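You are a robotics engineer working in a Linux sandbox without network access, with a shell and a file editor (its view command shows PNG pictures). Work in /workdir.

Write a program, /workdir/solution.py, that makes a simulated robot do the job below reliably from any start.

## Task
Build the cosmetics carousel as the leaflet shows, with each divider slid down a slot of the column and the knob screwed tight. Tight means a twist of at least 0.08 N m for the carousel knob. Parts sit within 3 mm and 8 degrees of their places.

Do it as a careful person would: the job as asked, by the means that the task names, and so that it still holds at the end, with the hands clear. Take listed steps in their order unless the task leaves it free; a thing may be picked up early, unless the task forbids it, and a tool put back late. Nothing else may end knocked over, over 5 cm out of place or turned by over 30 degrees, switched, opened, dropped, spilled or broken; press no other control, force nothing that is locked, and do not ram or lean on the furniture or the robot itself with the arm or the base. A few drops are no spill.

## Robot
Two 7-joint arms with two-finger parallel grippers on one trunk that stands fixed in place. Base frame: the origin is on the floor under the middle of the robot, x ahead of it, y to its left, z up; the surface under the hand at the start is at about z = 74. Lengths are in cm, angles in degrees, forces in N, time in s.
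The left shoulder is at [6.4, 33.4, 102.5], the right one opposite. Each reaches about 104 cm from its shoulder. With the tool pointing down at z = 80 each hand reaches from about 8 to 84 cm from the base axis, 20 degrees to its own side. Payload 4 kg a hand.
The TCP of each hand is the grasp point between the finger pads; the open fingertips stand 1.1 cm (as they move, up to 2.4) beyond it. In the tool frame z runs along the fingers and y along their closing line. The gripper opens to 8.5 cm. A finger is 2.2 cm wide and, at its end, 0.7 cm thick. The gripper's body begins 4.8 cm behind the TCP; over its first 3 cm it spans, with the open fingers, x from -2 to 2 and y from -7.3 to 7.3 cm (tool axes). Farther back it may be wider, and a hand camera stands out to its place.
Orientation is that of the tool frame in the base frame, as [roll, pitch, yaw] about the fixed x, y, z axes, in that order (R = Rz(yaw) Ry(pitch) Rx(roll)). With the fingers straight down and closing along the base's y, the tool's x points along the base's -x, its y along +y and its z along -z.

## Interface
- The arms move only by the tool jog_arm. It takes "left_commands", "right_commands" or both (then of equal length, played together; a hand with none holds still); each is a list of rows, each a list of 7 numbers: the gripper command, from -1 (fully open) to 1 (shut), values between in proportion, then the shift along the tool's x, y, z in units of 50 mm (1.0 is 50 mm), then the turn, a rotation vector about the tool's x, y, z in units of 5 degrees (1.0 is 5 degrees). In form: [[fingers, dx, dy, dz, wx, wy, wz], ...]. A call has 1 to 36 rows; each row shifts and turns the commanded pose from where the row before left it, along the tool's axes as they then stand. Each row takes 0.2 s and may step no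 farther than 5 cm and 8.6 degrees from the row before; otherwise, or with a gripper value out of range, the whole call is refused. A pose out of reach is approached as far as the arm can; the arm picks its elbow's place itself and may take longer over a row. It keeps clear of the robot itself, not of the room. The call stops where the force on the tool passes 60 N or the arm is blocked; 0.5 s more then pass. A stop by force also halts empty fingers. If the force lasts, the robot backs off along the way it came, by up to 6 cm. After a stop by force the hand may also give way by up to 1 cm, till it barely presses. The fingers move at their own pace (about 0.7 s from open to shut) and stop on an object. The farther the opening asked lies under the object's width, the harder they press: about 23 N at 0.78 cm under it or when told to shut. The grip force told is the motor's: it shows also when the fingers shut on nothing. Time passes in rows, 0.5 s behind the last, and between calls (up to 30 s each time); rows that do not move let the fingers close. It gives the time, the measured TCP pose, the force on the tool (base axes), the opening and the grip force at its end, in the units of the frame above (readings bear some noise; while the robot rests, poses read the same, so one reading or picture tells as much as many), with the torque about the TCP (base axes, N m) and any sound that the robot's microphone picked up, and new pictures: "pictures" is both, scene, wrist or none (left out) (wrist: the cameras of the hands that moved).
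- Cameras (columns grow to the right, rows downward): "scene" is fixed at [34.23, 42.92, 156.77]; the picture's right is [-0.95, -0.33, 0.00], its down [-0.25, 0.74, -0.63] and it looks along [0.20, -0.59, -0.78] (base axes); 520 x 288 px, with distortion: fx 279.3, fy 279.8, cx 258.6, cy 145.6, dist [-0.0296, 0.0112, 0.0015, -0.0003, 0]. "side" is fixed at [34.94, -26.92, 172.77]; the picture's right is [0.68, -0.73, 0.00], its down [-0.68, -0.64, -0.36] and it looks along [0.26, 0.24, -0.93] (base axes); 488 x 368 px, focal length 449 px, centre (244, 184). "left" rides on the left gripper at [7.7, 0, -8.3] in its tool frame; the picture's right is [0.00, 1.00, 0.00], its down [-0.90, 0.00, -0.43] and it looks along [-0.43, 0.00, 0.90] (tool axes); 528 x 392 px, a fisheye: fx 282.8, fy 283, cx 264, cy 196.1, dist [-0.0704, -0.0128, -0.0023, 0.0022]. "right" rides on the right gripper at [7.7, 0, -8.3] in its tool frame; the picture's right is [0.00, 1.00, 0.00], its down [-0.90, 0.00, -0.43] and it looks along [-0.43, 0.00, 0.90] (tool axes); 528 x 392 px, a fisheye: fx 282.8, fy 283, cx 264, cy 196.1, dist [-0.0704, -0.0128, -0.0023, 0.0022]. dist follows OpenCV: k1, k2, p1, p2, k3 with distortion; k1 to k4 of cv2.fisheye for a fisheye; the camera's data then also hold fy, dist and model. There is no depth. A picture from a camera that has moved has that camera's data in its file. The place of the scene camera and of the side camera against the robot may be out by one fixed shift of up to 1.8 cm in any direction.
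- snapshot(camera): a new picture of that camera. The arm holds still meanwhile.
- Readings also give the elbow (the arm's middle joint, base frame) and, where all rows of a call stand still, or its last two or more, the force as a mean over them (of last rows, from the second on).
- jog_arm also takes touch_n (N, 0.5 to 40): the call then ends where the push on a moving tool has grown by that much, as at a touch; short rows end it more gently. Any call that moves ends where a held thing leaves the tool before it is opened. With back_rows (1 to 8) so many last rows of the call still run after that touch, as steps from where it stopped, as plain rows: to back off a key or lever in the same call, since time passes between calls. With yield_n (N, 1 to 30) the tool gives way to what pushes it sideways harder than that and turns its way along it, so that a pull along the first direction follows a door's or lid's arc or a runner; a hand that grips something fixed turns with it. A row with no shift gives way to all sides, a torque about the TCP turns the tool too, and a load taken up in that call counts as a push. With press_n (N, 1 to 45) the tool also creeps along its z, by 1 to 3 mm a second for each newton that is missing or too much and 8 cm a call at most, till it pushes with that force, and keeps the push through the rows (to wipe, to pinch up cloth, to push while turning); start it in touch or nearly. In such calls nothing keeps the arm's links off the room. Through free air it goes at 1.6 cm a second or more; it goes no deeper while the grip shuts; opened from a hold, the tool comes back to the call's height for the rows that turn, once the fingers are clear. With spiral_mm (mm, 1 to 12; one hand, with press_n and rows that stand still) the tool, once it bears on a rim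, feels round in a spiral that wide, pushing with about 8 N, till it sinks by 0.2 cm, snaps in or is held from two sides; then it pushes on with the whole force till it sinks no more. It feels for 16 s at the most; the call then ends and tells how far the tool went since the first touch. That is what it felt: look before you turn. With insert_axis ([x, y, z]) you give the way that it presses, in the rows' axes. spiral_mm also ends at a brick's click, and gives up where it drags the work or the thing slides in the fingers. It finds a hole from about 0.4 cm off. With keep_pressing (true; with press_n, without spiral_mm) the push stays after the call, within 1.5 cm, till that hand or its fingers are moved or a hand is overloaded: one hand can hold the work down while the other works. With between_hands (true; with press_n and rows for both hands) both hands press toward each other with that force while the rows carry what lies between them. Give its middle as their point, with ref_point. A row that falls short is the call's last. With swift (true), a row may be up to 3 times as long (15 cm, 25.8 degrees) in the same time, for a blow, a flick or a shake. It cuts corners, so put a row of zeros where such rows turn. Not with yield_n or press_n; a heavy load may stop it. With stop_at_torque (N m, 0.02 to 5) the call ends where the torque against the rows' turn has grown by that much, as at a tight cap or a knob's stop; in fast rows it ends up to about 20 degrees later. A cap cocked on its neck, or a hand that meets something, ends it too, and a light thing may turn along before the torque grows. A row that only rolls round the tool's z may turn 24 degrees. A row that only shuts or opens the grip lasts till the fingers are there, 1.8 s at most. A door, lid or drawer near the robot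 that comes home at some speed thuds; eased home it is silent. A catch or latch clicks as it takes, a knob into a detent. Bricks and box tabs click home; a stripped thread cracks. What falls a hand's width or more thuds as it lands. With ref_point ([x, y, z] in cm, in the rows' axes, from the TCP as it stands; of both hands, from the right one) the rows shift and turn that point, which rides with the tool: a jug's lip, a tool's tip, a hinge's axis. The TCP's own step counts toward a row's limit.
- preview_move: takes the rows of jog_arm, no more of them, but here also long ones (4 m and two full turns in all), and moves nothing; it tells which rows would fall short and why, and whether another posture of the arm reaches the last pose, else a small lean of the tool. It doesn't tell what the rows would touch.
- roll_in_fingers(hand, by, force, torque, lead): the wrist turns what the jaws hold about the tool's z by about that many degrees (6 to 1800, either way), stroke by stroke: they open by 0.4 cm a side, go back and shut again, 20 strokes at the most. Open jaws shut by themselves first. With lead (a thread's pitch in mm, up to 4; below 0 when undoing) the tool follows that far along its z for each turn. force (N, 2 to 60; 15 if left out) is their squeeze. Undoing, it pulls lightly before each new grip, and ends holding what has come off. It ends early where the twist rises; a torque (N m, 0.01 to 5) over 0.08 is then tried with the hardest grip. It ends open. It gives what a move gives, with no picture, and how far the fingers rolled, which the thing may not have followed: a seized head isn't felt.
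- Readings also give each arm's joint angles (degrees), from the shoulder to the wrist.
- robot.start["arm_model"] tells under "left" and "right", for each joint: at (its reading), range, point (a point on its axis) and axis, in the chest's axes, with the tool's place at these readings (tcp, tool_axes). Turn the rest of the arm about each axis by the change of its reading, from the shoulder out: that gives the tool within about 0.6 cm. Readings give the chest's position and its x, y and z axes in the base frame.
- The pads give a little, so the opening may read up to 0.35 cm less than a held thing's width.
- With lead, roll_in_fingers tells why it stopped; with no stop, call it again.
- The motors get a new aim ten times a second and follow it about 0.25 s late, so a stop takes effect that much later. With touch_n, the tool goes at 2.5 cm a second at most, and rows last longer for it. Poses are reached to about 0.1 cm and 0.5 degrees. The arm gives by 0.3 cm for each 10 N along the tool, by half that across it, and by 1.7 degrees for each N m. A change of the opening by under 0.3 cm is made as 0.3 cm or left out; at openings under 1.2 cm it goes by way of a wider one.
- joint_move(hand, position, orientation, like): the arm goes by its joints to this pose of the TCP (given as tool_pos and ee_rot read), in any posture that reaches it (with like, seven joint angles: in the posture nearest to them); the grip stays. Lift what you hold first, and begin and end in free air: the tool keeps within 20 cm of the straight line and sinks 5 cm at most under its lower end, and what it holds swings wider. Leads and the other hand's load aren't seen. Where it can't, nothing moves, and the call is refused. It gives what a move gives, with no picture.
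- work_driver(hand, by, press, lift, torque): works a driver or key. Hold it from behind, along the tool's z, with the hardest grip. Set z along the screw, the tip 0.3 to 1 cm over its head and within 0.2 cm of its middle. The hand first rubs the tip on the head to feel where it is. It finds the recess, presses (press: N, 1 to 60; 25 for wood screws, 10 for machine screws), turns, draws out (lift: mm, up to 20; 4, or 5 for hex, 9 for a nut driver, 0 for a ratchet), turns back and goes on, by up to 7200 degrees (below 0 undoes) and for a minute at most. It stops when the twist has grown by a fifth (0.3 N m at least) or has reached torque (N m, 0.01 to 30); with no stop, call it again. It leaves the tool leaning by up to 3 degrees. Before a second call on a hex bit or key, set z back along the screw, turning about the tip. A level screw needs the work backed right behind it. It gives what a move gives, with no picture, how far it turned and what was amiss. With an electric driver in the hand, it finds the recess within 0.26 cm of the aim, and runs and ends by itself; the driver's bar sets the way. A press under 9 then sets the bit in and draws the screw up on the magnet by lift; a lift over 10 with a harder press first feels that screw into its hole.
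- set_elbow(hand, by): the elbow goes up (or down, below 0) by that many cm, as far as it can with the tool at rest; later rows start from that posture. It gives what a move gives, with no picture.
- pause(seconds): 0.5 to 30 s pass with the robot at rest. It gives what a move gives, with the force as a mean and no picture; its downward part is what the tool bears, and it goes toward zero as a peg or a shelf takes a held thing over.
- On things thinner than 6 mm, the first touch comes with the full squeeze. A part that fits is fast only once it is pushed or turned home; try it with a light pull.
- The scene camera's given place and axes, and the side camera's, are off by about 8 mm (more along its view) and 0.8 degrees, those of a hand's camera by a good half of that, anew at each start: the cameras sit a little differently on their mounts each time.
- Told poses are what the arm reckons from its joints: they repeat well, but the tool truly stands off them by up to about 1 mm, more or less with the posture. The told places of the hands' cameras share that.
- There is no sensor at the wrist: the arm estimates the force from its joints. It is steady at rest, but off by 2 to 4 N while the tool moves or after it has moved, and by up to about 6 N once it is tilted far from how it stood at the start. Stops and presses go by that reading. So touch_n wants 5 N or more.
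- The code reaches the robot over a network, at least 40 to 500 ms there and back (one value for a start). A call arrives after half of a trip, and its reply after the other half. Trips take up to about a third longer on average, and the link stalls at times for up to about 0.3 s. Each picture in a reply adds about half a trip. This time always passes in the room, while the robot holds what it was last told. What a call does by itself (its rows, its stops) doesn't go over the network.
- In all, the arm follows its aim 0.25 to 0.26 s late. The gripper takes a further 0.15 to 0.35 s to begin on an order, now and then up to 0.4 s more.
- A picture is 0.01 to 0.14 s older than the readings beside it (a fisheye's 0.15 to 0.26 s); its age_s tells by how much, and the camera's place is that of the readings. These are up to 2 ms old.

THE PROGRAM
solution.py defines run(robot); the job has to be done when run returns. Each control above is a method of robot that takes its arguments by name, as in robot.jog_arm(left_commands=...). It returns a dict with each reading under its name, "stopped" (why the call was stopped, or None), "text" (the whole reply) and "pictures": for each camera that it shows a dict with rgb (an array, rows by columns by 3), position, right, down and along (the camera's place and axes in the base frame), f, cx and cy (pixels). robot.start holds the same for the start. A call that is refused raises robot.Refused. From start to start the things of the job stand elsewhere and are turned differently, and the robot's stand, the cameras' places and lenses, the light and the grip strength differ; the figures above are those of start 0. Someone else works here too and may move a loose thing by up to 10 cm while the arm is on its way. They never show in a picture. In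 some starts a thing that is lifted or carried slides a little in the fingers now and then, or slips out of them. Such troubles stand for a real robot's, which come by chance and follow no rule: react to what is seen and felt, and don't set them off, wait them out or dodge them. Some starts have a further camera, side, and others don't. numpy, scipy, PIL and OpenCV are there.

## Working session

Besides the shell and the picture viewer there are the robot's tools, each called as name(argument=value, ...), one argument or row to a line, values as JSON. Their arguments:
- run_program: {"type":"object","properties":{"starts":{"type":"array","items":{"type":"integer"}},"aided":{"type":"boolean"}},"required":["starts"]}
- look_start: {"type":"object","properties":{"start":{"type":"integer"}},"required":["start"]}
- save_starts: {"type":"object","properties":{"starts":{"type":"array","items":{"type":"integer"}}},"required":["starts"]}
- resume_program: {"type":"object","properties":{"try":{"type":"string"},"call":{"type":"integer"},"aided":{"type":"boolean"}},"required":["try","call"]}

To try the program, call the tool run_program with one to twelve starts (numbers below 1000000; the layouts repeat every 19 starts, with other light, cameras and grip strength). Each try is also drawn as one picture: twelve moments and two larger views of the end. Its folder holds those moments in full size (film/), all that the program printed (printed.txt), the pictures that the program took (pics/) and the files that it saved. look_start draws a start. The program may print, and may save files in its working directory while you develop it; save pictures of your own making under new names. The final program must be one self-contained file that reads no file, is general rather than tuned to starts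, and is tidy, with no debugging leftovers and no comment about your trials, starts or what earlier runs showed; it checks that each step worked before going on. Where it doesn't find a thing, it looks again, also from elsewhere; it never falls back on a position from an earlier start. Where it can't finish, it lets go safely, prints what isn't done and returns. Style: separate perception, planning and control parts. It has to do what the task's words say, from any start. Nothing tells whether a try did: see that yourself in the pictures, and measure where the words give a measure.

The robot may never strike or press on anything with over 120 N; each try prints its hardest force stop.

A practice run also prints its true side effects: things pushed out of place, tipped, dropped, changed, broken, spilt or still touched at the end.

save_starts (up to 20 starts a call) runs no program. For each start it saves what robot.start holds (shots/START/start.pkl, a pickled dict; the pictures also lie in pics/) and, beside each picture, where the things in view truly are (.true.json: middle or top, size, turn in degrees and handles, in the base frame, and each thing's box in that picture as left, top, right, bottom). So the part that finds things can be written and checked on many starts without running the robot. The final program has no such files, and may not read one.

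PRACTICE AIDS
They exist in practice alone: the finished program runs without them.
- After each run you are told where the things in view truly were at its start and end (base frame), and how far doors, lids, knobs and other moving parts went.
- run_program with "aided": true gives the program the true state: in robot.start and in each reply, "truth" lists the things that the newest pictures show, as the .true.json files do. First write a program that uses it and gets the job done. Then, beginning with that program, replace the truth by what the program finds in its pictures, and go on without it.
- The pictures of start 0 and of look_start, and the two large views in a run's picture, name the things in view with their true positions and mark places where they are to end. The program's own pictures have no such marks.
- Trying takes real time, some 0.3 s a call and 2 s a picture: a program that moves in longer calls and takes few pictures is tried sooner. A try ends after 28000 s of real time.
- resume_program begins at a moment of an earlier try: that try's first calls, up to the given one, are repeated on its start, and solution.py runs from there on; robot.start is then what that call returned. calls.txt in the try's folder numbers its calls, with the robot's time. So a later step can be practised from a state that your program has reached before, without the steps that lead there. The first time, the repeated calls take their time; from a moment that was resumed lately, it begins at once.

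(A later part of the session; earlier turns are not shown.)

```bash
cd /workdir; ls; ls dev src cache; wc -l src/*.py; cat src/50_job.py
```

```text
cache
dev
pics
runs
shots
solution.py
src
start0
tools_truth.py
v
cache:
19.pkl
20.pkl
21.pkl
22.pkl
23.pkl
24.pkl
25.pkl
26.pkl
27.pkl
28.pkl
29.pkl
30.pkl
31.pkl
32.pkl
33.pkl
34.pkl
35.pkl
36.pkl
37.pkl
cand0.pkl
cand1.pkl
ih.pkl
src_010
src_013
src_014
src_015
src_015pre
src_016

dev:
a1.py
ba.py
base.py
base2.py
c1.py
cal1.py
cal_0.0.pkl
cal_0.5.pkl
crop.py
cs.py
drops.py
drops2.py
e1.py
e2.py
e3.py
ed.py
ends.py
f1.py
f2.py
f3.py
fingers.pkl
fingers0.01.pkl
fingers0.6.pkl
ih.py
l.sh
lib.py
m2.py
mk.sh
mont.py
noroll.py
ov1.py
ov2.py
ov3.py
p1.py
p2.sh
p3.sh
p4.py
p5.py
pc.py
plan_view.py
pm.py
probe.py
r1.py
rec.py
replay.py
rl.py
sv.py
t1.py
t10.py
t11.py
t12.py
t13.py
t14.py
t15.py
t16.py
t17.py
t18.py
t19.py
t2.py
t20.py
t21.py
t22.py
t23.py
t24.py
t25.py
t26.py
t3.py
t4.py
t5.py
t6.py
t7.py
t8.py
t9.py
twist.py
u1.py
u2.py
u3.py
u4.py
u5.py
u6.py
u7.py
u8.py
u9.py
unused.py
up.py
v.sh
w.sh
w1.py
w2.py
w3.py
w4.py
x1.py

src:
00_head.py
10_shapes.py
12_models.py
20_view.py
22_camera.py
24_search.py
26_scene.py
30_reach.py
32_plan.py
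40_control.py
50_job.py
   162 src/00_head.py
   127 src/10_shapes.py
   127 src/12_models.py
   298 src/20_view.py
    48 src/22_camera.py
   200 src/24_search.py
   320 src/26_scene.py
    64 src/30_reach.py
   401 src/32_plan.py
   207 src/40_control.py
   411 src/50_job.py
  2365 total
# ==================================================================================================
# The job
# ==================================================================================================

PATIENCE = 14  # so many troubles, or regrips, are borne with each part
# How far each shape is led onto the rod or into its slot at first, and how far it has to get.
ENTRY_DEPTHS = {**{shape: (1.2, 0.6) for shape, _ in PARTS.values()},
                DIVIDER: (1.2, 0.9), KNOB: (0.9, 0.17)}


@dataclasses.dataclass
class Record:
    """What has happened with one part so far."""

    last_seen: np.ndarray = None
    regrips: int = 0  # times that it was set down on the table
    fumbles: int = 0  # grips in a row that didn't get it
    stuck: int = 0  # times that no grip was found
    misses: int = 0  # times that it didn't go where it was to go
    troubles: int = 0


class Builder:
    """Builds the carousel part by part, looking before and after each step."""

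    def __init__(self, robot):
        self.link = Link(robot)
        self.arms = [Arm(self.link, side) for side in ("left", "right")]
        self.scene = Scene()
        self.planner = Planner(self.scene, self.arms)
        self.records = {name: Record() for name in PARTS}
        self.reseats, self.tight = 0, False

    # ------------------------------------------------------------------------------------- moving

    def travel(self, arm, tool):
        try:
            way = self.planner.route(arm, tool)
            if way is None:
                raise OutOfReach(arm, "has no free way to")
            arm.go(*way)
        except OutOfReach:
            self.planner.failed.append(tool)
            raise

    def park(self, arm):
        place = self.planner.rest(arm)
        if level_gap(arm.pose, place) > 3:
            self.travel(arm, place)
            arm.raise_elbow()

    def unwind(self, arm):
        """Brings an arm, by its joints, into an easy posture high over the table."""
        arm.move(at_height(arm.pose, max(arm.pose[2, 3], self.scene.table + 28)))
        arm.unwind(pose([50, 0.7 * arm.reach.shoulder[1], self.scene.table + 33], facing(0)))

    def employ(self, arm):
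        """Takes the other arm out of this one's way, and readies this one."""
        self.park(next(other for other in self.arms if other is not arm))
        if arm.wound_up():
            self.unwind(arm)

    # ------------------------------------------------------------------------------------ looking

    def look_from(self, arm, tool):
        self.travel(arm, tool)
        return arm.look()

    def look_at_hold(self, arm, tool=None):
        """Takes a view, from a tool pose if one is given, and sees how the part is held."""
        view = arm.look() if tool is None else self.look_from(arm, tool)
        arm.held = find_in_hand(arm.held, view, self.scene.others())
        return view.holding(arm.held)

    def shot_pair(self, x, y, apart, z, lean):
        """Brings the open hands to either side of a place, and returns a shot of each."""
        tools = [pose([x, y + sign * apart, z], facing(0, lean)) for sign in (1, -1)]
        self.link.jog({arm.side: arm.rows_through([tool]) for arm, tool in zip(self.arms, tools)})
        return [arm.shot() for arm in self.arms]

    def calibrated_views(self, pairs):
        views = []
        for arm, shots in zip(self.arms, zip(*pairs)):
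            arm.camera.find_mount(shots)
            arm.camera.find_grey(shots[:2])
            views += [arm.camera.view(*shot) for shot in shots]
        return views

    def survey(self):
        """Finds the board from near the robot, then everything else from over the board."""
        pairs, height = [[arm.camera.first_shot for arm in self.arms]], self.scene.table + 27
        for arm in self.arms:
            arm.raise_elbow()
        for x, apart, lean in ((47, 14, 20), (54, 12, 30), (58, 30, 30)):
            pairs.append(self.shot_pair(x, 0, apart, height, lean))
            if self.scene.find_setting(self.calibrated_views(pairs)):
                break
        else:
            raise Trouble("the parts board isn't to be seen")
        x, y, _ = self.scene.things["board"].position
        pairs.append(self.shot_pair(x - 3, y, 29, height - 1, 22))
        pairs.append(self.shot_pair(x, y, 12, height + 1, 28))
        views = self.calibrated_views(pairs)
        self.scene.find_setting(views)
        self.scene.find_parts(PARTS, views)

    def overview(self, points):
        """Views from over each of the points."""
        views = []
        for arm, tool in filter(None, map(self.planner.overlook, points)):
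            with contextlib.suppress(OutOfReach):
                self.employ(arm)
                arm.opening = OPEN
                views.append(self.look_from(arm, tool))
        return views

    def hunt(self, name):
        """Looks for a missing part round where it was last seen, then all over the table. Its fall
        may have moved the carousel."""
        scene, record = self.scene, self.records[name]
        middle, record.last_seen = record.last_seen, None
        if middle is not None:
            views = self.overview(middle + [(0, 9, 0), (-8, 0, 0), (0, -9, 0)])
            if scene.by_carousel(middle, 18) and scene.find_carousel(views):
                scene.find_filled(views)
            scene.search(name, scene.volume(views, middle, (24, 24), 0.6), scene.seats(name)[:4])
        if name not in scene.things:
            points = scene.things["board"].position + grid((-22, 0), (-32, -11, 11, 32), [0])
            scene.find_parts([name], self.overview(points))
        if name not in scene.things:
            raise Trouble(f"the {name} isn't to be found")

    def lose(self, name):
        """Gives up what is known of a part, so that it is hunted for next."""
        self.records[name].last_seen = self.scene.things.pop(name).position

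    def refind(self, name, views):
        self.records[name].last_seen = self.scene.things[name].position
        if not self.scene.refind(name, views):
            raise Trouble(f"the {name} isn't where it was")

    # --------------------------------------------------------------------------------- picking up

    def plan_move(self, name, earlier=None):
        record = self.records[name]
        plan = record.fumbles < 3 and self.planner.next_move(name, earlier, record.regrips)
        if not plan:
            self.dislodge(name)
            raise Trouble(f"there is no room or reach to grip the {name}")
        return plan

    def dislodge(self, name):
        """Has a part that can't be gripped looked at anew; if that didn't help, drags it first."""
        record, thing = self.records[name], self.scene.things[name]
        way = (record.stuck or record.fumbles) and self.planner.drag(thing, record.stuck)
        record.stuck, record.fumbles = record.stuck + 1, 0
        if way:
            arm, tool, shift = way
            self.employ(arm)
            arm.grip(0.3)
            self.travel(arm, raised(tool, 4))
            arm.lower(raised(tool, -0.8), step=0.4)
            arm.drag(shift)
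            arm.move(raised(arm.pose, 5), step=2)
        self.lose(name)

    def approach(self, name):
        """Looks closely at a part until the plan for it stands, and returns that."""
        plan = self.plan_move(name)
        for _ in range(3):
            arm, earlier = plan.arm, plan
            self.employ(arm)
            arm.opening = opening_for(plan.pinch)
            peeks = self.planner.peeks(arm, plan.tool, self.scene.things[name])
            self.refind(name, [self.look_from(arm, tool) for tool in peeks])
            plan = self.plan_move(name, earlier)
            if plan.arm is arm and alike(plan.tool, earlier.tool):
                return plan
        self.employ(plan.arm)
        self.travel(plan.arm, raised(plan.tool, 5))
        return plan

    def fetch(self, name):
        """Grips a part and lifts it clear, unless a close look shows it in its seat."""
        plan, record = self.approach(name), self.records[name]
        if self.is_seated(name):
            return
        arm = plan.arm
        arm.plan, arm.opening = plan, opening_for(plan.pinch)
        arm.go(raised(plan.tool, 4), raised(plan.tool, 2), step=2)
        arrived = arm.lower(plan.tool) <= 0.35
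        hold = shifted(plan.hold, apply(inverse(arm.pose), plan.tool[:3, 3]) * [1, 0, 1])
        if arrived:
            arm.grip(0)
        if not (arrived and arm.grips()):
            record.fumbles += 1
            self.planner.failed += [plan.tool] * (record.fumbles > 1)
            raise Trouble(f"the fingers {'missed' if arrived else 'ran into'} the {name}")
        record.fumbles = 0
        if name == "knob" and self.scene.on_rod(self.scene.things[name]):
            arm.unscrew()
        arm.held = self.scene.things.pop(name).moved(hold)
        arm.go(self.planner.way_out(arm, 1.5 if name == "foot" else 3.5), step=1.5)

    # ------------------------------------------------------------------------------------ placing

    def choose_end(self, arm, goal):
        """Which of a goal's places to take the held part to, and the tool pose there."""
        tools, costs = self.planner.ends(arm, arm.held.pose, arm.plan.pinch, goal)
        index, _ = self.planner.best_end(arm.held.name, arm.plan.pinch, tools, costs)
        if index is None:
            raise BadGrip(f"the {arm.held.name} can't be put in place as it is held")
        return index, tools[index]

    def release(self, arm, place):
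        """Lets go of the part, lifts the hand off it, and returns views of it."""
        thing, arm.held = arm.held.moved(place), None
        self.scene.things[thing.name] = thing
        try:
            arm.grip(opening_for(arm.plan.pinch))
            high, low = self.planner.peeks(arm, arm.pose, thing)
            arm.go(low, step=2)
            return [arm.look(), self.look_from(arm, high)]
        except Trouble:
            self.lose(thing.name)
            raise

    def set_down(self, arm, goal):
        """Puts the held part on the table, and sees how it lies."""
        name, record = arm.held.name, self.records[arm.held.name]
        self.look_at_hold(arm, raised(self.choose_end(arm, goal)[1], 2.5))
        index, end = self.choose_end(arm, goal)
        self.travel(arm, raised(end, 2))
        if arm.lower(end, step=0.4) > 0.7 and not record.misses:
            record.misses += 1
            raise Trouble(f"something is in the way of the {name}")
        record.regrips += 1
        self.refind(name, self.release(arm, goal.places[index]))

    def aim(self, arm):
        """Sights the held part and its way in. Returns its seat, and the pose above that at which
        it starts to go in."""
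        name, scene = arm.held.name, self.scene
        goal = self.planner.seated(arm.held)
        index, end = self.choose_end(arm, goal)
        marks, clearance = grid([0], [0], [0, -0.6, -1.2]), 1.3
        if name in DIVIDERS:
            marks, clearance = np.vstack([marks, grid([-1.8, 1.8], [-1.8, 1.8], [-2.0])]), 3.4
        tip = raised(scene.things["foot"].pose, FOOT.half[2])
        over = raised(end, goal.rise - arm.plan.pinch.drop + clearance)
        sights = self.planner.sights(arm, over, tip[:3, 3] + marks)
        views = [self.look_at_hold(arm, tool) for tool in sights]
        if not scene.find_carousel(views):
            sights = [shifted(over, (-2, y, 9)) for y in (-7, 7)]
            scene.find_carousel([self.look_at_hold(arm, tool) for tool in sights])
            raise Trouble("the carousel isn't to be seen")
        if level_gap(scene.things["foot"].pose, tip) > 1.5:
            raise Trouble("the carousel isn't where it was")
        if name in DIVIDERS and scene.find_filled(views):
            raise Trouble("the column has turned")
        seat = scene.seats(name)[index]
        return seat, raised(seat, goal.rise)

    def enter(self, arm, entry):
        """Starts the held part onto the rod or into its slot; after a miss it aims a bit aside."""
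        name, misses = arm.held.name, self.records[arm.held.name].misses
        depth, needed = ENTRY_DEPTHS[arm.held.shape]
        aim = shifted(entry, 0.12 * min(misses, 1) * heading(137 * misses))
        over = raised(aim @ inverse(arm.held.pose), 1.4)
        arm.go(at_height(over, max(arm.pose[2, 3], over[2, 3])), over, step=2.5)
        self.look_at_hold(arm)
        tool = aim @ inverse(arm.held.pose)
        sunk = depth - arm.lower(raised(tool, 0.4), raised(tool, -depth), step=0.25)
        if sunk < needed + 0.08 and "dish" not in name:
            arm.feel_for_hole(5 if misses else 3)
        return self.is_in(arm, entry)

    def is_in(self, arm, entry):
        """Whether the held part's lower end is seen to be well down the rod or the slot."""
        self.look_at_hold(arm)
        shape = arm.held.shape
        ahead, leeway = (DIVIDER_HEAD, 0.55) if shape is DIVIDER else (0.0, 1.0)
        nose = np.array([ahead, 0, -shape.half[2]])
        way = apply(arm.load.pose, nose) - apply(entry, nose)
        return arm.grips() and -way[2] > ENTRY_DEPTHS[shape][1] and np.hypot(*way[:2]) < leeway

    def slide_home(self, arm, seat, entry):
        """Takes a part that has entered down to its seat; one that sticks is left to slide."""
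        way = arm.load.position[2] - seat[2, 3] - arm.plan.pinch.drop
        return (way < 0.15 or arm.lower(raised(arm.pose, -way), touch=12.0) < 1
                or self.is_in(arm, entry))

    def insert(self, arm):
        """Takes the held part to its seat, or screws it there, and sees whether it sits right."""
        name, screwed = arm.held.name, arm.held.shape is KNOB
        seat, entry = self.aim(arm)
        if not (self.enter(arm, entry) and (screwed or self.slide_home(arm, seat, entry))):
            self.records[name].misses += 1
            if screwed and arm.grips():
                arm.unscrew()  # the thread may have caught all the same
            raise Trouble(f"the {name} didn't go in")
        self.tight = screwed and arm.screw()
        height = 0.7 if screwed else arm.load.position[2] - seat[2, 3]
        views = self.release(arm, seat)
        if not self.scene.shows(name, seat, height, views):
            self.scene.find_carousel(views)
            self.refind(name, views)
        if not self.is_seated(name):
            raise Trouble(f"the {name} doesn't sit right")
        if name in DIVIDERS:
            self.check_dividers(views)

    def check_dividers(self, views):
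        """When the last divider is in: has one that was knocked askew meanwhile set anew."""
        if len(self.scene.built_dividers()) == len(DIVIDERS) - 1 and self.reseats < len(DIVIDERS):
            name = self.scene.find_askew(views)
            if name:
                print(f"The {name} stands askew and is set anew.")
                self.reseats += 1

    # ---------------------------------------------------------------------------------- the whole

    def is_seated(self, name):
        """Whether a part was seen in its seat; the foot's is on the free table."""
        ready = {"foot": self.records[name].regrips > 0, "knob": self.tight}.get(name, True)
        return ready and self.scene.seat_of(name) is not None

    def advance(self, name):
        """Takes the next step with a part."""
        arm = next((arm for arm in self.arms if arm.held), None)
        if arm is None and name not in self.scene.things:
            self.hunt(name)
        elif arm is None:
            self.fetch(name)
        elif arm.plan.goal.final:
            self.insert(arm)
        else:
            self.set_down(arm, arm.plan.goal)

    def regain(self, trouble):
        """After a trouble: notes what has left the hands, and lifts the hands clear."""
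        for arm in self.arms:
            if arm.held and not arm.grips():
                self.records[arm.held.name].last_seen, arm.held = arm.load.position, None
            if arm.held and isinstance(trouble, BadGrip):
                arm.plan = arm.plan._replace(goal=self.planner.aside(arm.load))
            if not arm.held and arm.opening == 0:
                arm.grip(opening_for(arm.plan.pinch))
            arm.move(self.planner.way_out(arm, 0), step=1.5)
        if isinstance(trouble, OutOfReach):
            self.unwind(trouble.arm)

    def missing(self):
        return [name for name in PARTS if name not in self.scene.built]

    def next_part(self):
        """The next part in the leaflet's order; among the dividers, one that isn't stuck."""
        missing = self.missing()
        peers = [name for name in missing if PARTS[name] == PARTS[missing[0]]]
        return min(peers, key=lambda name: self.records[name].stuck)

    def build(self):
        """Works on the parts until all are built in."""
        while self.missing():
            name = self.next_part()
            record = self.records[name]
            try:
                self.advance(name)
            except Trouble as trouble:
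                print(f"Trouble with the {name}: {trouble}.")
                record.troubles += 1
                with contextlib.suppress(Trouble):
                    self.regain(trouble)
                if record.troubles > PATIENCE:
                    raise
            if self.is_seated(name):
                self.scene.things[name].pose = self.scene.seat_of(name)
                self.scene.built.append(name)
            elif record.regrips > PATIENCE:
                raise Trouble(f"no grip was found that seats the {name}")

    def let_go(self, arm):
        """Puts the held part on the free table or, failing that, on whatever is under it."""
        with contextlib.suppress(Trouble):
            self.set_down(arm, self.planner.aside(arm.load))
        if arm.held:
            arm.lower(at_height(arm.pose, self.scene.table + 2))
            arm.held = None
            arm.grip(opening_for(arm.plan.pinch))
            arm.move(self.planner.way_out(arm, 5), step=2)

    def finish(self):
        """Puts down whatever is still held, and takes the hands clear."""
        for arm in self.arms:
            with contextlib.suppress(Trouble):
                if arm.held:
                    self.let_go(arm)
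                self.park(arm)


def run(robot):
    builder = Builder(robot)
    try:
        builder.survey()
        builder.build()
    except Trouble as trouble:
        print(f"Not done: {', '.join(builder.missing())} ({trouble}).")
    else:
        print("The carousel is built and its knob is tight.")
    finally:
        builder.finish()
```

```bash
cd /workdir; cat src/40_control.py
```

```text
# ==================================================================================================
# Control
# ==================================================================================================

TOUCH = 7.0  # N
PRESS = 8.0  # N
TIGHT = 0.15  # N m, well over the 0.08 that count as tight
THREAD_PITCH = 1.25  # mm
THREAD_LENGTH = 7.5  # mm, from the knob's first touch to its seat


class Trouble(Exception):
    """A step didn't go as planned; it may be tried again."""


class OutOfReach(Trouble):
    """An arm couldn't take up a pose."""

    def __init__(self, arm, how):
        super().__init__(f"the {arm.side} arm {how} a pose")
        self.arm = arm


class BadGrip(Trouble):
    """A part is held in a way that doesn't serve."""


class Link:
    """The robot, and its latest readings."""

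    def __init__(self, robot):
        self.robot, self.readings = robot, robot.start

    def call(self, control, **arguments):
        """Runs a control and returns why it was stopped, or None."""
        try:
            self.readings = getattr(self.robot, control)(**arguments)
        except self.robot.Refused as refusal:
            raise Trouble(f"{control} was refused: {refusal}") from refusal
        return self.readings["stopped"]

    def jog(self, rows, **options):
        """Plays the rows of one or both hands, given by side, in calls of the allowed length."""
        count = max(map(len, rows.values()))
        rows = {f"{side}_commands": some + [some[-1][:1] + [0.0] * 6] * (count - len(some))
                for side, some in rows.items()}
        for first in range(0, count, 36):
            commands = {key: some[first:first + 36] for key, some in rows.items()}
            stopped = self.call("jog_arm", **commands, **options)
            if stopped:
                return stopped
        return None


class Arm:
    """One arm with its gripper and its camera. A held thing is kept in the tool's frame."""

    def __init__(self, link, side):
        self.link, self.side = link, side
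        self.reach = Reach(side, link.readings)
        self.opening, self.held, self.plan = OPEN, None, None
        self.camera = Camera(link.readings["pictures"][side], self.pose)

    def reading(self, name):
        return self.link.readings[f"{self.side}_{name}"]

    @property
    def pose(self):
        rotation = Rotation.from_euler("xyz", self.reading("ee_rot"), degrees=True)
        return pose(self.reading("tool_pos"), rotation.as_matrix())

    @property
    def width(self):
        return float(np.clip(self.reading("grip_width"), 0, OPEN))

    @property
    def load(self):
        """The held thing in the base frame."""
        return self.held.moved(self.pose @ self.held.pose)

    @property
    def azimuth(self):
        """The hand's azimuth, unwrapped by the last joint's angle."""
        twist = self.reading("joint angles")[6] * (-1 if self.side == "left" else 1)
        rough = self.reach.azimuth(self.pose) + twist
        return rough + wrap(facing_angles(self.pose[:3, :3])[0] - rough)

    def sweep(self, waypoints, step=4.5, turn_step=8.0):
        return self.reach.sweep(self.pose, self.azimuth, waypoints, step, turn_step)

    def rows(self, poses):
        """The rows of jog_arm that step through the poses."""
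        fingers, rows = 1 - 2 * self.opening / OPEN, []
        for before, after in zip([self.pose, *poses], poses):
            step = inverse(before) @ after
            rows.append(np.r_[fingers, step[:3, 3] / 5, turn_vector(step[:3, :3]) / 5].tolist())
        return rows

    def rows_through(self, waypoints, step=4.5):
        """Rows that lead through the waypoints and let the arm come to rest at the last."""
        return self.rows(self.sweep(waypoints, step) + [waypoints[-1]] * 2)

    def move(self, *waypoints, step=4.5, **options):
        """Moves through the waypoints and returns why the move was stopped, or None."""
        return self.link.jog({self.side: self.rows_through(waypoints, step)}, **options)

    def go(self, *waypoints, step=4.5):
        """Moves through free air, and makes sure that the hand has arrived with its load."""
        stopped = self.move(*waypoints, step=step)
        if self.held and not self.grips():
            raise Trouble(f"the {self.held.name} slipped out of the fingers")
        if stopped:
            raise Trouble(f"a move was stopped: {stopped}")
        if not alike(self.pose, waypoints[-1], 0.6, 3):
            raise OutOfReach(self, "fell short of")

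    def lower(self, *waypoints, step=0.5, touch=TOUCH):
        """Goes down through the waypoints until it bears on something; a stop with nothing borne
        comes from the force estimate's error. Returns the height that is left."""
        for _ in range(4):
            before = self.pose[2, 3]
            ahead = [waypoint for waypoint in waypoints[:-1] if waypoint[2, 3] < before]
            stopped = self.move(*ahead, waypoints[-1], step=step, touch_n=touch)
            left = self.pose[2, 3] - waypoints[-1][2, 3]
            bears = self.reading("force")[2] > touch - 2
            if not stopped or bears or left < 0.2 or before - self.pose[2, 3] < 0.15:
                break
        return left

    def grip(self, opening):
        self.opening = opening
        self.link.jog({self.side: self.rows([self.pose])})

    def grips(self):
        """Whether the jaws are as far apart as the planned pinch has it."""
        width = self.plan.pinch.width
        return max(width - 0.45, 0.1) < self.width < width + 0.45

    def press_down(self, poses, **options):
        down = (-self.pose[2, :3]).tolist()
        self.link.jog({self.side: self.rows(poses)}, press_n=PRESS, insert_axis=down, **options)

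    def feel_for_hole(self, width_mm):
        """Lets what the hand holds feel its way down into a hole that it has just missed."""
        self.press_down([self.pose] * 3, spiral_mm=width_mm)

    def drag(self, shift):
        """Slides what lies under the finger tips along the table."""
        self.press_down([self.pose] * 3 + self.sweep([shifted(self.pose, shift)], 0.6))

    def roll(self, angle, torque):
        """Turns what the jaws hold along a thread. Returns whether the twist rose to the torque."""
        stopped = self.link.call("roll_in_fingers", hand=self.side, by=angle, force=15,
                                 torque=torque, lead=float(np.copysign(THREAD_PITCH, angle)))
        return "torque" in (stopped or "")

    def turn_back(self, tool):
        """Lifts the hand off the thread, and turns it as it stood at a tool pose."""
        above = raised(self.pose, 1.5)
        self.move(above, pose(above[:3, 3], tool[:3, :3]))

    def screw(self):
        """Turns the nut between the jaws down its thread, and lets go. Returns whether it came
        tight; a rise of the twist well before the thread's end counts only if it comes again."""
        start, travel, rises = self.pose, 0.0, 0
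        for _ in range(5):
            rises = rises + 1 if self.roll(900, TIGHT) else 0
            travel += THREAD_PITCH * self.link.readings["fingers rolled"] / 360
            tight = rises > (travel < 0.85 * THREAD_LENGTH)
            if tight:
                break
        self.grip(opening_for(self.plan.pinch))
        self.turn_back(start)
        return tight

    def unscrew(self):
        """Undoes the nut between the jaws until they hold it free of its thread."""
        start = self.pose
        for _ in range(5):
            self.roll(-900, 3 * TIGHT)
            if self.grips():
                self.turn_back(start)
                return
        raise Trouble("the knob doesn't come off its thread")

    def raise_elbow(self):
        with contextlib.suppress(Trouble):
            self.link.call("set_elbow", hand=self.side, by=15)

    def wound_up(self):
        """Whether the joints have strayed far from the posture that the plans reckon with."""
        joints = self.reading("joint angles")
        return joints[1] < 0 or max(abs(joints[2]), abs(joints[4])) > 110

    def unwind(self, tool):
        """Goes to a tool pose by the joints, into the usual posture."""
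        angles = Rotation.from_matrix(tool[:3, :3]).as_euler("xyz", degrees=True)
        self.link.call("joint_move", hand=self.side, position=tool[:3, 3].tolist(),
                       orientation=angles.tolist(), like=[0, 25, 0, 80, 0, 75, 0])

    def shot(self):
        return self.link.robot.snapshot(camera=self.side)["pictures"][self.side], self.pose

    def look(self):
        return self.camera.view(*self.shot(), self.width)
```

```bash
cd /workdir; cat src/32_plan.py
```

```text
# How a shape is pinched, in its own frame: the point between the pads, the closing line, the width
# there, the least height of the finger tips, and from how far over its seat it is let go (None for
# a pinch that can't seat it).
Pinch = collections.namedtuple("Pinch", "anchor axis width floor drop")
# Where a part is to go: its possible poses with a cost for each, how far above them it sets out,
# and whether that is its seat in the carousel.
Goal = collections.namedtuple("Goal", "places costs rise final")
# A grip: the arm, its tool pose, the part's pose in the tool frame, the pinch, and its goal.
Plan = collections.namedtuple("Plan", "arm tool hold pinch goal")

ANY = -np.inf


def both_ways(*pinches):
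    return [pinch._replace(axis=sign * pinch.axis) for pinch in pinches for sign in (1, -1)]


PINCHES = {
    FOOT: [Pinch((0, 0, 5.2), Y, 0.8, ANY, 0.0)],
    BEARING: [Pinch((0, 0, 0), Y, 5.1, -0.55, 0.3)],
    LARGE_DISH: both_ways(Pinch((8.33, 0, 0), X, 0.3, -0.5, 0.15)),
    COLUMN: [Pinch((0, 0, 3.2), Y, 3.6, ANY, 0.1), Pinch((0, 0, 1.0), Y, 3.6, ANY, 0.2)],
    DIVIDER: both_ways(
        Pinch((0.5, 0, 3.15), Y, 0.4, ANY, 0.1), Pinch((0, 0, 3.6), X, 6.8, ANY, 4.4),
        Pinch((-2.4, 0, 3.3), Y, 0.4, ANY, None), Pinch((-2.4, 0, 0), Y, 0.4, ANY, None),
        Pinch((2.9, 0, 0), Y, 0.85, ANY, None), Pinch((0, 0, 1.0), X, 6.8, ANY, None)),
    SMALL_DISH: both_ways(Pinch((5.05, 0, 0), X, 0.3, -0.17, 0.15)),
    WASHER: [Pinch((0, 0, 0), Y, 2.7, -0.4, 0.35)],
    KNOB: [Pinch((0, 0, 0.6), Y, 2.8, ANY, 0.25)],
}
# The turns that lay a shape on its side, about the line along which it is then pinched.
LYING = {COLUMN: 90 * Y, KNOB: 90 * Y, DIVIDER: 90 * X}
FLIP = pose(rotation=turn(180 * X))
LEANS = np.array([pose(rotation=turn(lean * Y))
                  for lean in (-45, -36, -25, -12, 0, 12, 24, 35, 45, 55, 63)])
PAD_HALF = 1.1
WORST = 40.0  # the highest cost at which a grip is still tried


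def opening_for(pinch):
    return min(pinch.width + 2.2, OPEN)


def tip_corners(*widths):
    """The corners of both finger tips at each of the openings, in the tool frame."""
    return np.array([(x, side * (width / 2 + y), finger_tip(width)) for width in widths
                     for x, y, side in grid((-PAD_HALF, PAD_HALF), (0, 0.72), (-1, 1))])


def bites(thing, tools, width):
    """For tool poses: whether both pads get a hold on a thing."""
    depths = finger_tip(width) - np.arange(0.1, 2 * PAD_HALF, 0.2)
    pads = [grid(spread(1.0, 0.2), [side * max(width / 2 - 0.15, 0)], depths) for side in (1, -1)]
    return np.all([thing.distance(apply(tools, pad)).min(1) < 0.02 for pad in pads], axis=0)


def equivalents(thing):
    """The poses of a thing that look alike."""
    if thing.shape.round:
        tipped = spin(bearing_of(thing.axis)) @ turn(angle_between(thing.axis, UP) * Y)
        return pose(thing.position, tipped) @ SPINS
    turns = QUARTERS if thing.shape is COLUMN else QUARTERS[:1]
    return thing.pose @ np.concatenate([turns, turns @ FLIP])


def slant(tools):
    """A cost for tool poses that lean, most of all sideways or with the camera low."""
    x, y, z = np.degrees(np.arcsin(np.clip(np.moveaxis(tools[..., 2, :3], -1, 0), -1, 1)))
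    return np.where(x > 0, x / 55, x / 30) ** 2 + (y / 12) ** 2 + np.maximum(z + 25, 0) ** 2 / 30


def blindness(plan):
    """A cost for a grip at which the camera looks along a divider's head, and so can hardly tell
    how the divider hangs."""
    x, y, _ = apply(inverse(plan.hold), plan.arm.camera.mount[:3, 3])
    return max(3 - np.hypot(x - DIVIDER_HEAD, y), 0)


def detour(places, position):
    """A cost for carrying a part from a position to places."""
    return 0.01 * np.linalg.norm(places[:, :3, 3] - position, axis=1)


class Planner:
    """Chooses grips, places and ways that the arms can reach and that keep clear of the scene.
    It shuns the tool poses that have failed."""

    def __init__(self, scene, arms):
        self.scene, self.arms, self.failed = scene, arms, []

    def room(self, tool, width, held=None, ignore=()):
        """The least gap that the hand, and what it holds, keep to the scene."""
        points, margins = hand_skin(round(width * 5) / 5)
        gap = (self.scene.distance(apply(tool, points), ignore) - margins).min()
        if held:
            gap = min(gap, self.scene.distance(apply(tool, held.skin()), ignore).min())
        return float(gap)

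    def effort(self, arm, tools, rise):
        """The cost of working at tool poses, and up to some height over them."""
        cost = slant(tools) + (arm.reach.strain(tools) + arm.reach.strain(raised(tools, rise))) / 2
        return cost + sum(3.0 * alike(tools, tool) for tool in self.failed)

    # -------------------------------------------------------------------------------------- goals

    def free_spot(self, name, wish, radius):
        """A roomy place on the bare table in front of the board, near the wished one."""
        scene = self.scene
        front = scene.things["board"].position[0] - BOARD.half[0]
        spots = grid(np.arange(front - 18, front - 3, 1.5), spread(42, 1.5), [scene.table])
        costs = 0.1 * np.linalg.norm(spots[:, :2] - wish, axis=1)
        for thing in scene.others(name):
            gaps = thing.distance(spots + min(thing.position[2] - scene.table, 3) * UP)
            costs += np.maximum(radius - 5 * (thing.shape is BOARD) - gaps, 0) ** 2 / 8
        for offset in (np.zeros(3), *(0.5 * radius * SPINS[::4, :3, 0])):
            costs += 1 - scene.bare(spots + offset)
        return spots[costs.argmin()]

    def free_places(self, thing, height):
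        """Poses of any heading over the free table: midway for the foot, else to either side."""
        if thing.shape is FOOT:
            spots = [self.free_spot(thing.name, (46, 0), 15)]
        else:
            radius = thing.shape.half[0] + 10
            spots = [self.free_spot(thing.name, (54, y), radius) for y in (-24, 24)]
        return np.concatenate([pose(spot + height * UP) @ SPINS for spot in spots])

    def standing(self, thing):
        """The goal of setting a part upright on the free table."""
        places = self.free_places(thing, thing.shape.half[2])
        return Goal(places, detour(places, thing.position), 4.0, False)

    def lying(self, thing):
        """The goal of laying a part on the free table, turned so that it can be stood up next; a
        divider, so that it can go from there into a free slot."""
        tipped = [pose(rotation=turn(sign * LYING[thing.shape])) for sign in (1, -1)]
        spots = self.free_places(thing, np.abs(tipped[0][2, :3]) @ thing.shape.half)
        places, costs = np.concatenate([spots @ tip for tip in tipped]), []
        flips, leans = [np.eye(4)] + [FLIP] * (thing.shape is not KNOB), ((0, 55), (180, -36))
        slots = self.scene.seats(thing.name) if thing.shape is DIVIDER else []
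        for place in places:
            least = WORST / 2
            for flip, (back, lean), arm in itertools.product(flips, leans, self.arms):
                way = bearing_of(-(place @ flip)[:3, 2])
                tool = pose(place[:3, 3] + 2 * UP, facing(way + back, lean))
                cost = self.effort(arm, tool, 6)
                if len(slots):
                    cost += self.effort(arm, slots @ inverse(place @ flip) @ tool, 9).min()
                if cost < least and self.room(tool, 5, ignore=[thing.name]) > 0:
                    least = cost
            costs.append(least)
        return Goal(places, np.array(costs) + detour(places, thing.position), 4.0, False)

    def aside(self, thing):
        """The goal of setting a part on the free table, tilted as it is."""
        tilt = pose(rotation=thing.pose[:3, :3])
        places = self.free_places(thing, -apply(tilt, thing.shape.skin)[:, 2].min()) @ tilt
        return Goal(places, detour(places, thing.position), 4.0, False)

    def seated(self, thing):
        """The goal of setting a part in its seat, from over the rod's tip or the column's top."""
        shape, height = PARTS[thing.name]
        entry = PARTS["column"][1] + COLUMN.half[2] if shape is DIVIDER else 2 * FOOT.half[2]
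        return Goal(self.scene.seats(thing.name), 0.0, entry - height + shape.half[2], True)

    # -------------------------------------------------------------------------------------- grips

    def grasps(self, thing):
        """Yields the pinches of a thing, each with a pose of the thing and tool poses that make it.
        These are drawn back as far as the finger tips need to clear what the thing lies on."""
        for place, pinch in itertools.product(equivalents(thing), PINCHES[thing.shape]):
            closing, anchor = rotate(place, pinch.axis), apply(place, np.array(pinch.anchor, float))
            if abs(closing[2]) > 0.8:
                continue
            down = unit(closing[2] * closing - UP)
            tools = (pose(anchor, np.column_stack([np.cross(closing, down), closing, down]))
                     @ LEANS @ pose((PAD_HALF - finger_tip(pinch.width)) * UP))
            backs = np.arange(0, 2, 0.02)[:, None] * -down
            tips = apply(tools, tip_corners(pinch.width, opening_for(pinch)))[:, :, None] + backs
            gaps = self.scene.distance(tips.reshape(-1, 3), [thing.name], 0.1)
            heights = tips[..., 2] - anchor[2] + pinch.anchor[2]
            clear = np.all((gaps.reshape(heights.shape) > 0.05) & (heights > pinch.floor), axis=1)
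            tools = shifted(tools, backs[clear.argmax(1)])
            yield pinch, place, tools[clear.any(1) & bites(thing, tools, pinch.width)]

    def ends(self, arm, hold, pinch, goal):
        """The tool poses that put a held thing at a goal's places, and their costs."""
        drop = pinch.drop if goal.final else 0.15
        tools = raised(goal.places @ inverse(hold), drop)
        return tools, self.effort(arm, tools, goal.rise) + goal.costs + drop

    def best_end(self, name, pinch, tools, costs):
        """Index and cost of the cheapest end pose at which the hand has room to let go."""
        for index in np.argsort(costs)[:12]:
            gaps = (self.room(tools[index], width, ignore=[name])
                    for width in (pinch.width, opening_for(pinch)))
            if costs[index] < np.inf and all(gap > -0.1 for gap in gaps):
                return index, costs[index]
        return None, np.inf

    def crowding(self, name, tool, pinch):
        """A cost for the lack of room round a grasp; infinite where the hand would touch."""
        opening = opening_for(pinch)
        if self.room(tool, opening) < -0.03 or self.room(tool, pinch.width, ignore=[name]) < -0.1:
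            return np.inf
        least = min(self.room(raised(tool, rise), opening) for rise in (0.6, 2.5, 5))
        return 6 * max(0.6 - least, 0) if least > 0 else np.inf

    def transfer(self, thing, grasps, goal, limit, earlier):
        """The best of the grasps by which a thing can also be set at the goal, or None if all cost
        more than the limit. An earlier plan is kept unless another is clearly better."""
        options = []
        for (pinch, place, tools), arm in itertools.product(grasps, self.arms):
            costs = 0.5 * self.effort(arm, tools, 6) + 0.005 * level_gap(arm.pose, place)
            if earlier and arm is earlier.arm:
                costs -= alike(tools, earlier.tool)
            for tool, cost in zip(tools[costs < limit], costs[costs < limit]):
                plan = Plan(arm, tool, inverse(tool) @ place, pinch, goal)
                askew = thing.shape is KNOB and angle_between(-plan.hold[:3, 2], UP) > 3
                if not (goal.final and (askew or pinch.drop is None)):
                    cost += blindness(plan) if goal.final and thing.shape is DIVIDER else 0
                    ends = self.ends(arm, plan.hold, pinch, goal)
                    options.append((cost + ends[1].min(), cost, plan, ends))
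        best, least = None, limit
        for bound, cost, plan, ends in sorted(options, key=lambda option: option[0]):
            if bound >= least:
                break
            cost += self.crowding(thing.name, plan.tool, plan.pinch)
            if cost < least:
                cost += self.best_end(thing.name, plan.pinch, *ends)[1]
            if cost < least:
                best, least = plan, cost
        return best

    def next_move(self, name, earlier=None, regrips=0):
        """Plans a part's way to its seat; if no grip serves well for that, to a better rest. The
        more often the part was set down already, the more awkward a grip is accepted."""
        thing = self.scene.things[name]
        rests = [self.standing] + [self.lying] * (thing.shape in LYING)
        if name in DIVIDERS and regrips % 3 < 2:
            rests.reverse()
        goals = [self.seated] * (name != "foot") + rests
        goals, grasps = [functools.lru_cache(goal) for goal in goals], list(self.grasps(thing))
        usual = 6 + 3 * regrips + 5 * (name in DIVIDERS)
        for limit, goal in itertools.product((usual, usual + 5, WORST), goals):
            plan = self.transfer(thing, grasps, goal(thing), limit, earlier)
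            if plan:
                return plan
        aside = self.aside(thing)
        if any(level_gap(place, thing.pose) < 8 for place in aside.places):
            return None
        return self.transfer(thing, grasps, aside, WORST, earlier)

    def pulls(self, thing):
        """The level shifts along which a part is free to slide, first those into the open."""
        distance = functools.partial(self.scene.distance, ignore=[thing.name])
        skin = thing.skin() + 0.3 * UP
        around = thing.position + grid(spread(9, 1.5), spread(9, 1.5), [0.3, 2, 4, 7])
        shifts = [shift for length in (4, 8) for shift in length * SPINS[::2, :3, 0]
                  if all(distance(skin + share * shift).min() > -0.1 for share in (0.3, 0.6, 1))]
        return sorted(shifts, key=lambda shift: np.mean(distance(around + shift) < 0.2))

    def tips_behind(self, thing, shift):
        """Places for the finger tips from which to push a part along a shift, the lowest first."""
        way, skin = unit(shift), thing.skin()
        ahead = skin[np.abs((skin - thing.position) @ np.cross(way, UP)) < 1.2]
        x, y, _ = thing.position + (((ahead - thing.position) @ way).min() - 1.6) * way
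        return grid([x], [y], np.arange(self.scene.table + 0.25, ahead[:, 2].max() - 0.1, 0.3))

    def tips_on_top(self, thing):
        """Places for the finger tips at which to bear on a part, the most central first."""
        skin, offsets = thing.skin(), 0.3 * thing.shape.radius * grid((0, -1, 1), (0, -1, 1), [0])
        spots = thing.position + offsets[np.argsort(np.linalg.norm(offsets, axis=1))]
        unders = [skin[np.linalg.norm((skin - spot)[:, :2], axis=1) < 0.9, 2] for spot in spots]
        return [np.r_[spot[:2], under.max()] for spot, under in zip(spots, unders) if len(under)]

    def drag(self, thing, attempt):
        """For a part that can't be gripped where it lies: an arm, the tool pose at which its shut
        fingers stand behind the part or, every other attempt, bear on it, and the level shift that
        takes the part into the open. Or None."""
        hands = [pose(rotation=facing(azimuth, lean)) @ pose(-finger_tip(0) * UP)
                 for azimuth, lean in grid(range(-90, 91, 45), (0, 25))]
        for push, shift in itertools.product((attempt % 2, 1 - attempt % 2), self.pulls(thing)):
            tips = self.tips_behind(thing, shift) if push else self.tips_on_top(thing)
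            for tip, hand, arm in itertools.product(tips, hands, self.arms):
                way = np.array([pose(tip + step) @ hand for step in (0, shift / 2, shift, 4 * UP)])
                gaps = (self.room(stop, 0, ignore=[thing.name]) for stop in way)
                if self.effort(arm, way, 4).max() < 6 and all(gap > 0.1 for gap in gaps):
                    return arm, way[0], shift
        return None

    # -------------------------------------------------------------------------------------- views

    def vantages(self, arm, tool, points):
        """Yields tool poses, level with a given one, from which the camera sees points past the
        hand and its load, the best first, each with its line of sight."""
        view = arm.camera.foresee(tool, arm.width if arm.held else arm.opening).holding(arm.held)
        shifts = grid(spread(15, 1.5), spread(15, 1.5), [0])
        seeming = (points - shifts[:, None]).reshape(-1, 3)
        seen = view.in_frame(view.project(seeming), 30) & ~view.behind_hand(seeming, 0.3)
        rays = points.mean(0) - shifts - view.eye
        tools = shifted(np.tile(tool, (len(shifts), 1, 1)), shifts)
        costs = (30 * (1 - seen.reshape(len(shifts), -1).mean(1)) + np.linalg.norm(rays, axis=1)
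                 + 0.5 * np.linalg.norm(shifts, axis=1) + arm.reach.strain(tools))
        width = max(arm.width, arm.opening)
        for index in np.argsort(costs)[:200]:
            if costs[index] < np.inf and self.room(tools[index], width, arm.held) > 0.5:
                yield tools[index], rays[index]

    def peeks(self, arm, tool, thing):
        """Two tool poses from which to look at a thing under the hand: one from the side, and one
        close over a given pose."""
        low = raised(tool, 5)
        sight = thing.position - arm.camera.foresee(low, OPEN).eye
        for high, ray in self.vantages(arm, raised(tool, 9), thinned(thing.skin(), 24)):
            if angle_between(ray, sight) > 16:
                return high, low
        return raised(tool, 8), low

    def sights(self, arm, tool, points):
        """Two vantages, level with a tool pose, that show points from different sides; the better
        one comes last."""
        vantages = self.vantages(arm, tool, points)
        best, sight = next(vantages, (tool, UP))
        seconds = (other for other, ray in vantages if angle_between(ray, sight) > 22)
        return [*itertools.islice(seconds, 1), best]

    def overlook(self, point):
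        """An empty arm and a tool pose that show the table round a point from above, or None."""
        tools = np.array([
            at_height(pose(point - back * heading(way), facing(way, lean)), self.scene.table + z)
            for way in range(-90, 91, 30) for z in (21, 26)
            for lean, back in ((0, 0), (20, 6), (35, 13))])
        options = [(cost + 0.02 * level_gap(arm.pose, tool), arm, tool)
                   for arm in self.arms if not arm.held
                   for tool, cost in zip(tools, self.effort(arm, tools, 0))]
        for cost, arm, tool in sorted(options, key=lambda option: option[0]):
            if cost < 10 and self.room(tool, OPEN) > 2:
                return arm, tool
        return None

    # --------------------------------------------------------------------------------------- ways

    def way_out(self, arm, least):
        """The lowest tool pose straight over the present one where hand and load are free."""
        tools = [raised(arm.pose, rise) for rise in np.arange(least, 17, 0.5)]
        free = (tool for tool in tools if self.room(tool, arm.width, arm.held) > 0.8)
        return next(free, tools[-1])

    def rest(self, arm):
        """A tool pose to the arm's own side that leaves the table to the other arm."""
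        side = np.sign(arm.reach.shoulder[1])
        tools = [pose([x, side * y, self.scene.table + z], facing(0))
                 for x, y, z in ((44, 50, 27), (36, 62, 27), (46, 48, 36), (46, 38, 27))]
        return max(tools, key=lambda tool: min(self.room(tool, OPEN), 2.5))

    def ways(self, arm, goal):
        """Yields lists of waypoints to a tool pose: straight, then over ever greater heights."""
        def pulled_in(tool):
            inward = unit((arm.reach.shoulder - tool[:3, 3]) * [1, 1, 0])
            choices = [shifted(tool, pull * inward) for pull in (0, 3, 6, 10, 15, -5, -10)]
            return next((choice for choice in choices if arm.reach.strain(choice) < 4), tool)

        def righted(tool):
            return pulled_in(pose(tool[:3, 3], facing(facing_angles(tool[:3, :3])[0])))

        yield [goal]
        start, shoulder = arm.pose, arm.reach.shoulder
        for rise in (0, 2, 4, 7, 10, 14, 18, 23):
            height = max(start[2, 3], goal[2, 3]) + rise
            first, last = (pulled_in(at_height(end, height)) for end in (start, goal))
            yield [first, last, goal]
            yield [first, righted(first), righted(last), last, goal]
            middle = (first[:3, 3] + last[:3, 3]) / 2 - shoulder
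            easy = pose(shoulder + 48 * unit(middle * [1, 1, 0]), facing(bearing_of(middle)))
            yield [first, at_height(easy, height), last, goal]

    def route(self, arm, goal):
        """Waypoints to a tool pose, in reach and clear of the scene, or None."""
        width = arm.width if arm.held else max(arm.width, arm.opening)
        ends = [(end, self.room(end, width, arm.held)) for end in (arm.pose, goal)]
        best, least = None, 1.5
        for way in self.ways(arm, goal):
            way = [b for a, b in zip([arm.pose, *way], way) if b is goal or not alike(a, b, 0.3, 1)]
            tools = np.array(arm.sweep(way, 2.0, 6.0))
            if np.isinf(arm.reach.strain(tools[2:])).any():
                continue
            lack = 0.0
            for tool in tools:
                wanted = min(2.0, *(gap + 0.15 * level_gap(tool, end) for end, gap in ends))
                gap = self.room(tool, width, arm.held)
                lack = max(lack, (wanted - gap) * (1 if gap > 0.3 else 5))
                if lack >= least:
                    break
            if lack < 0.15:
                return way
            if lack < least:
                best, least = way, lack
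        return best
```

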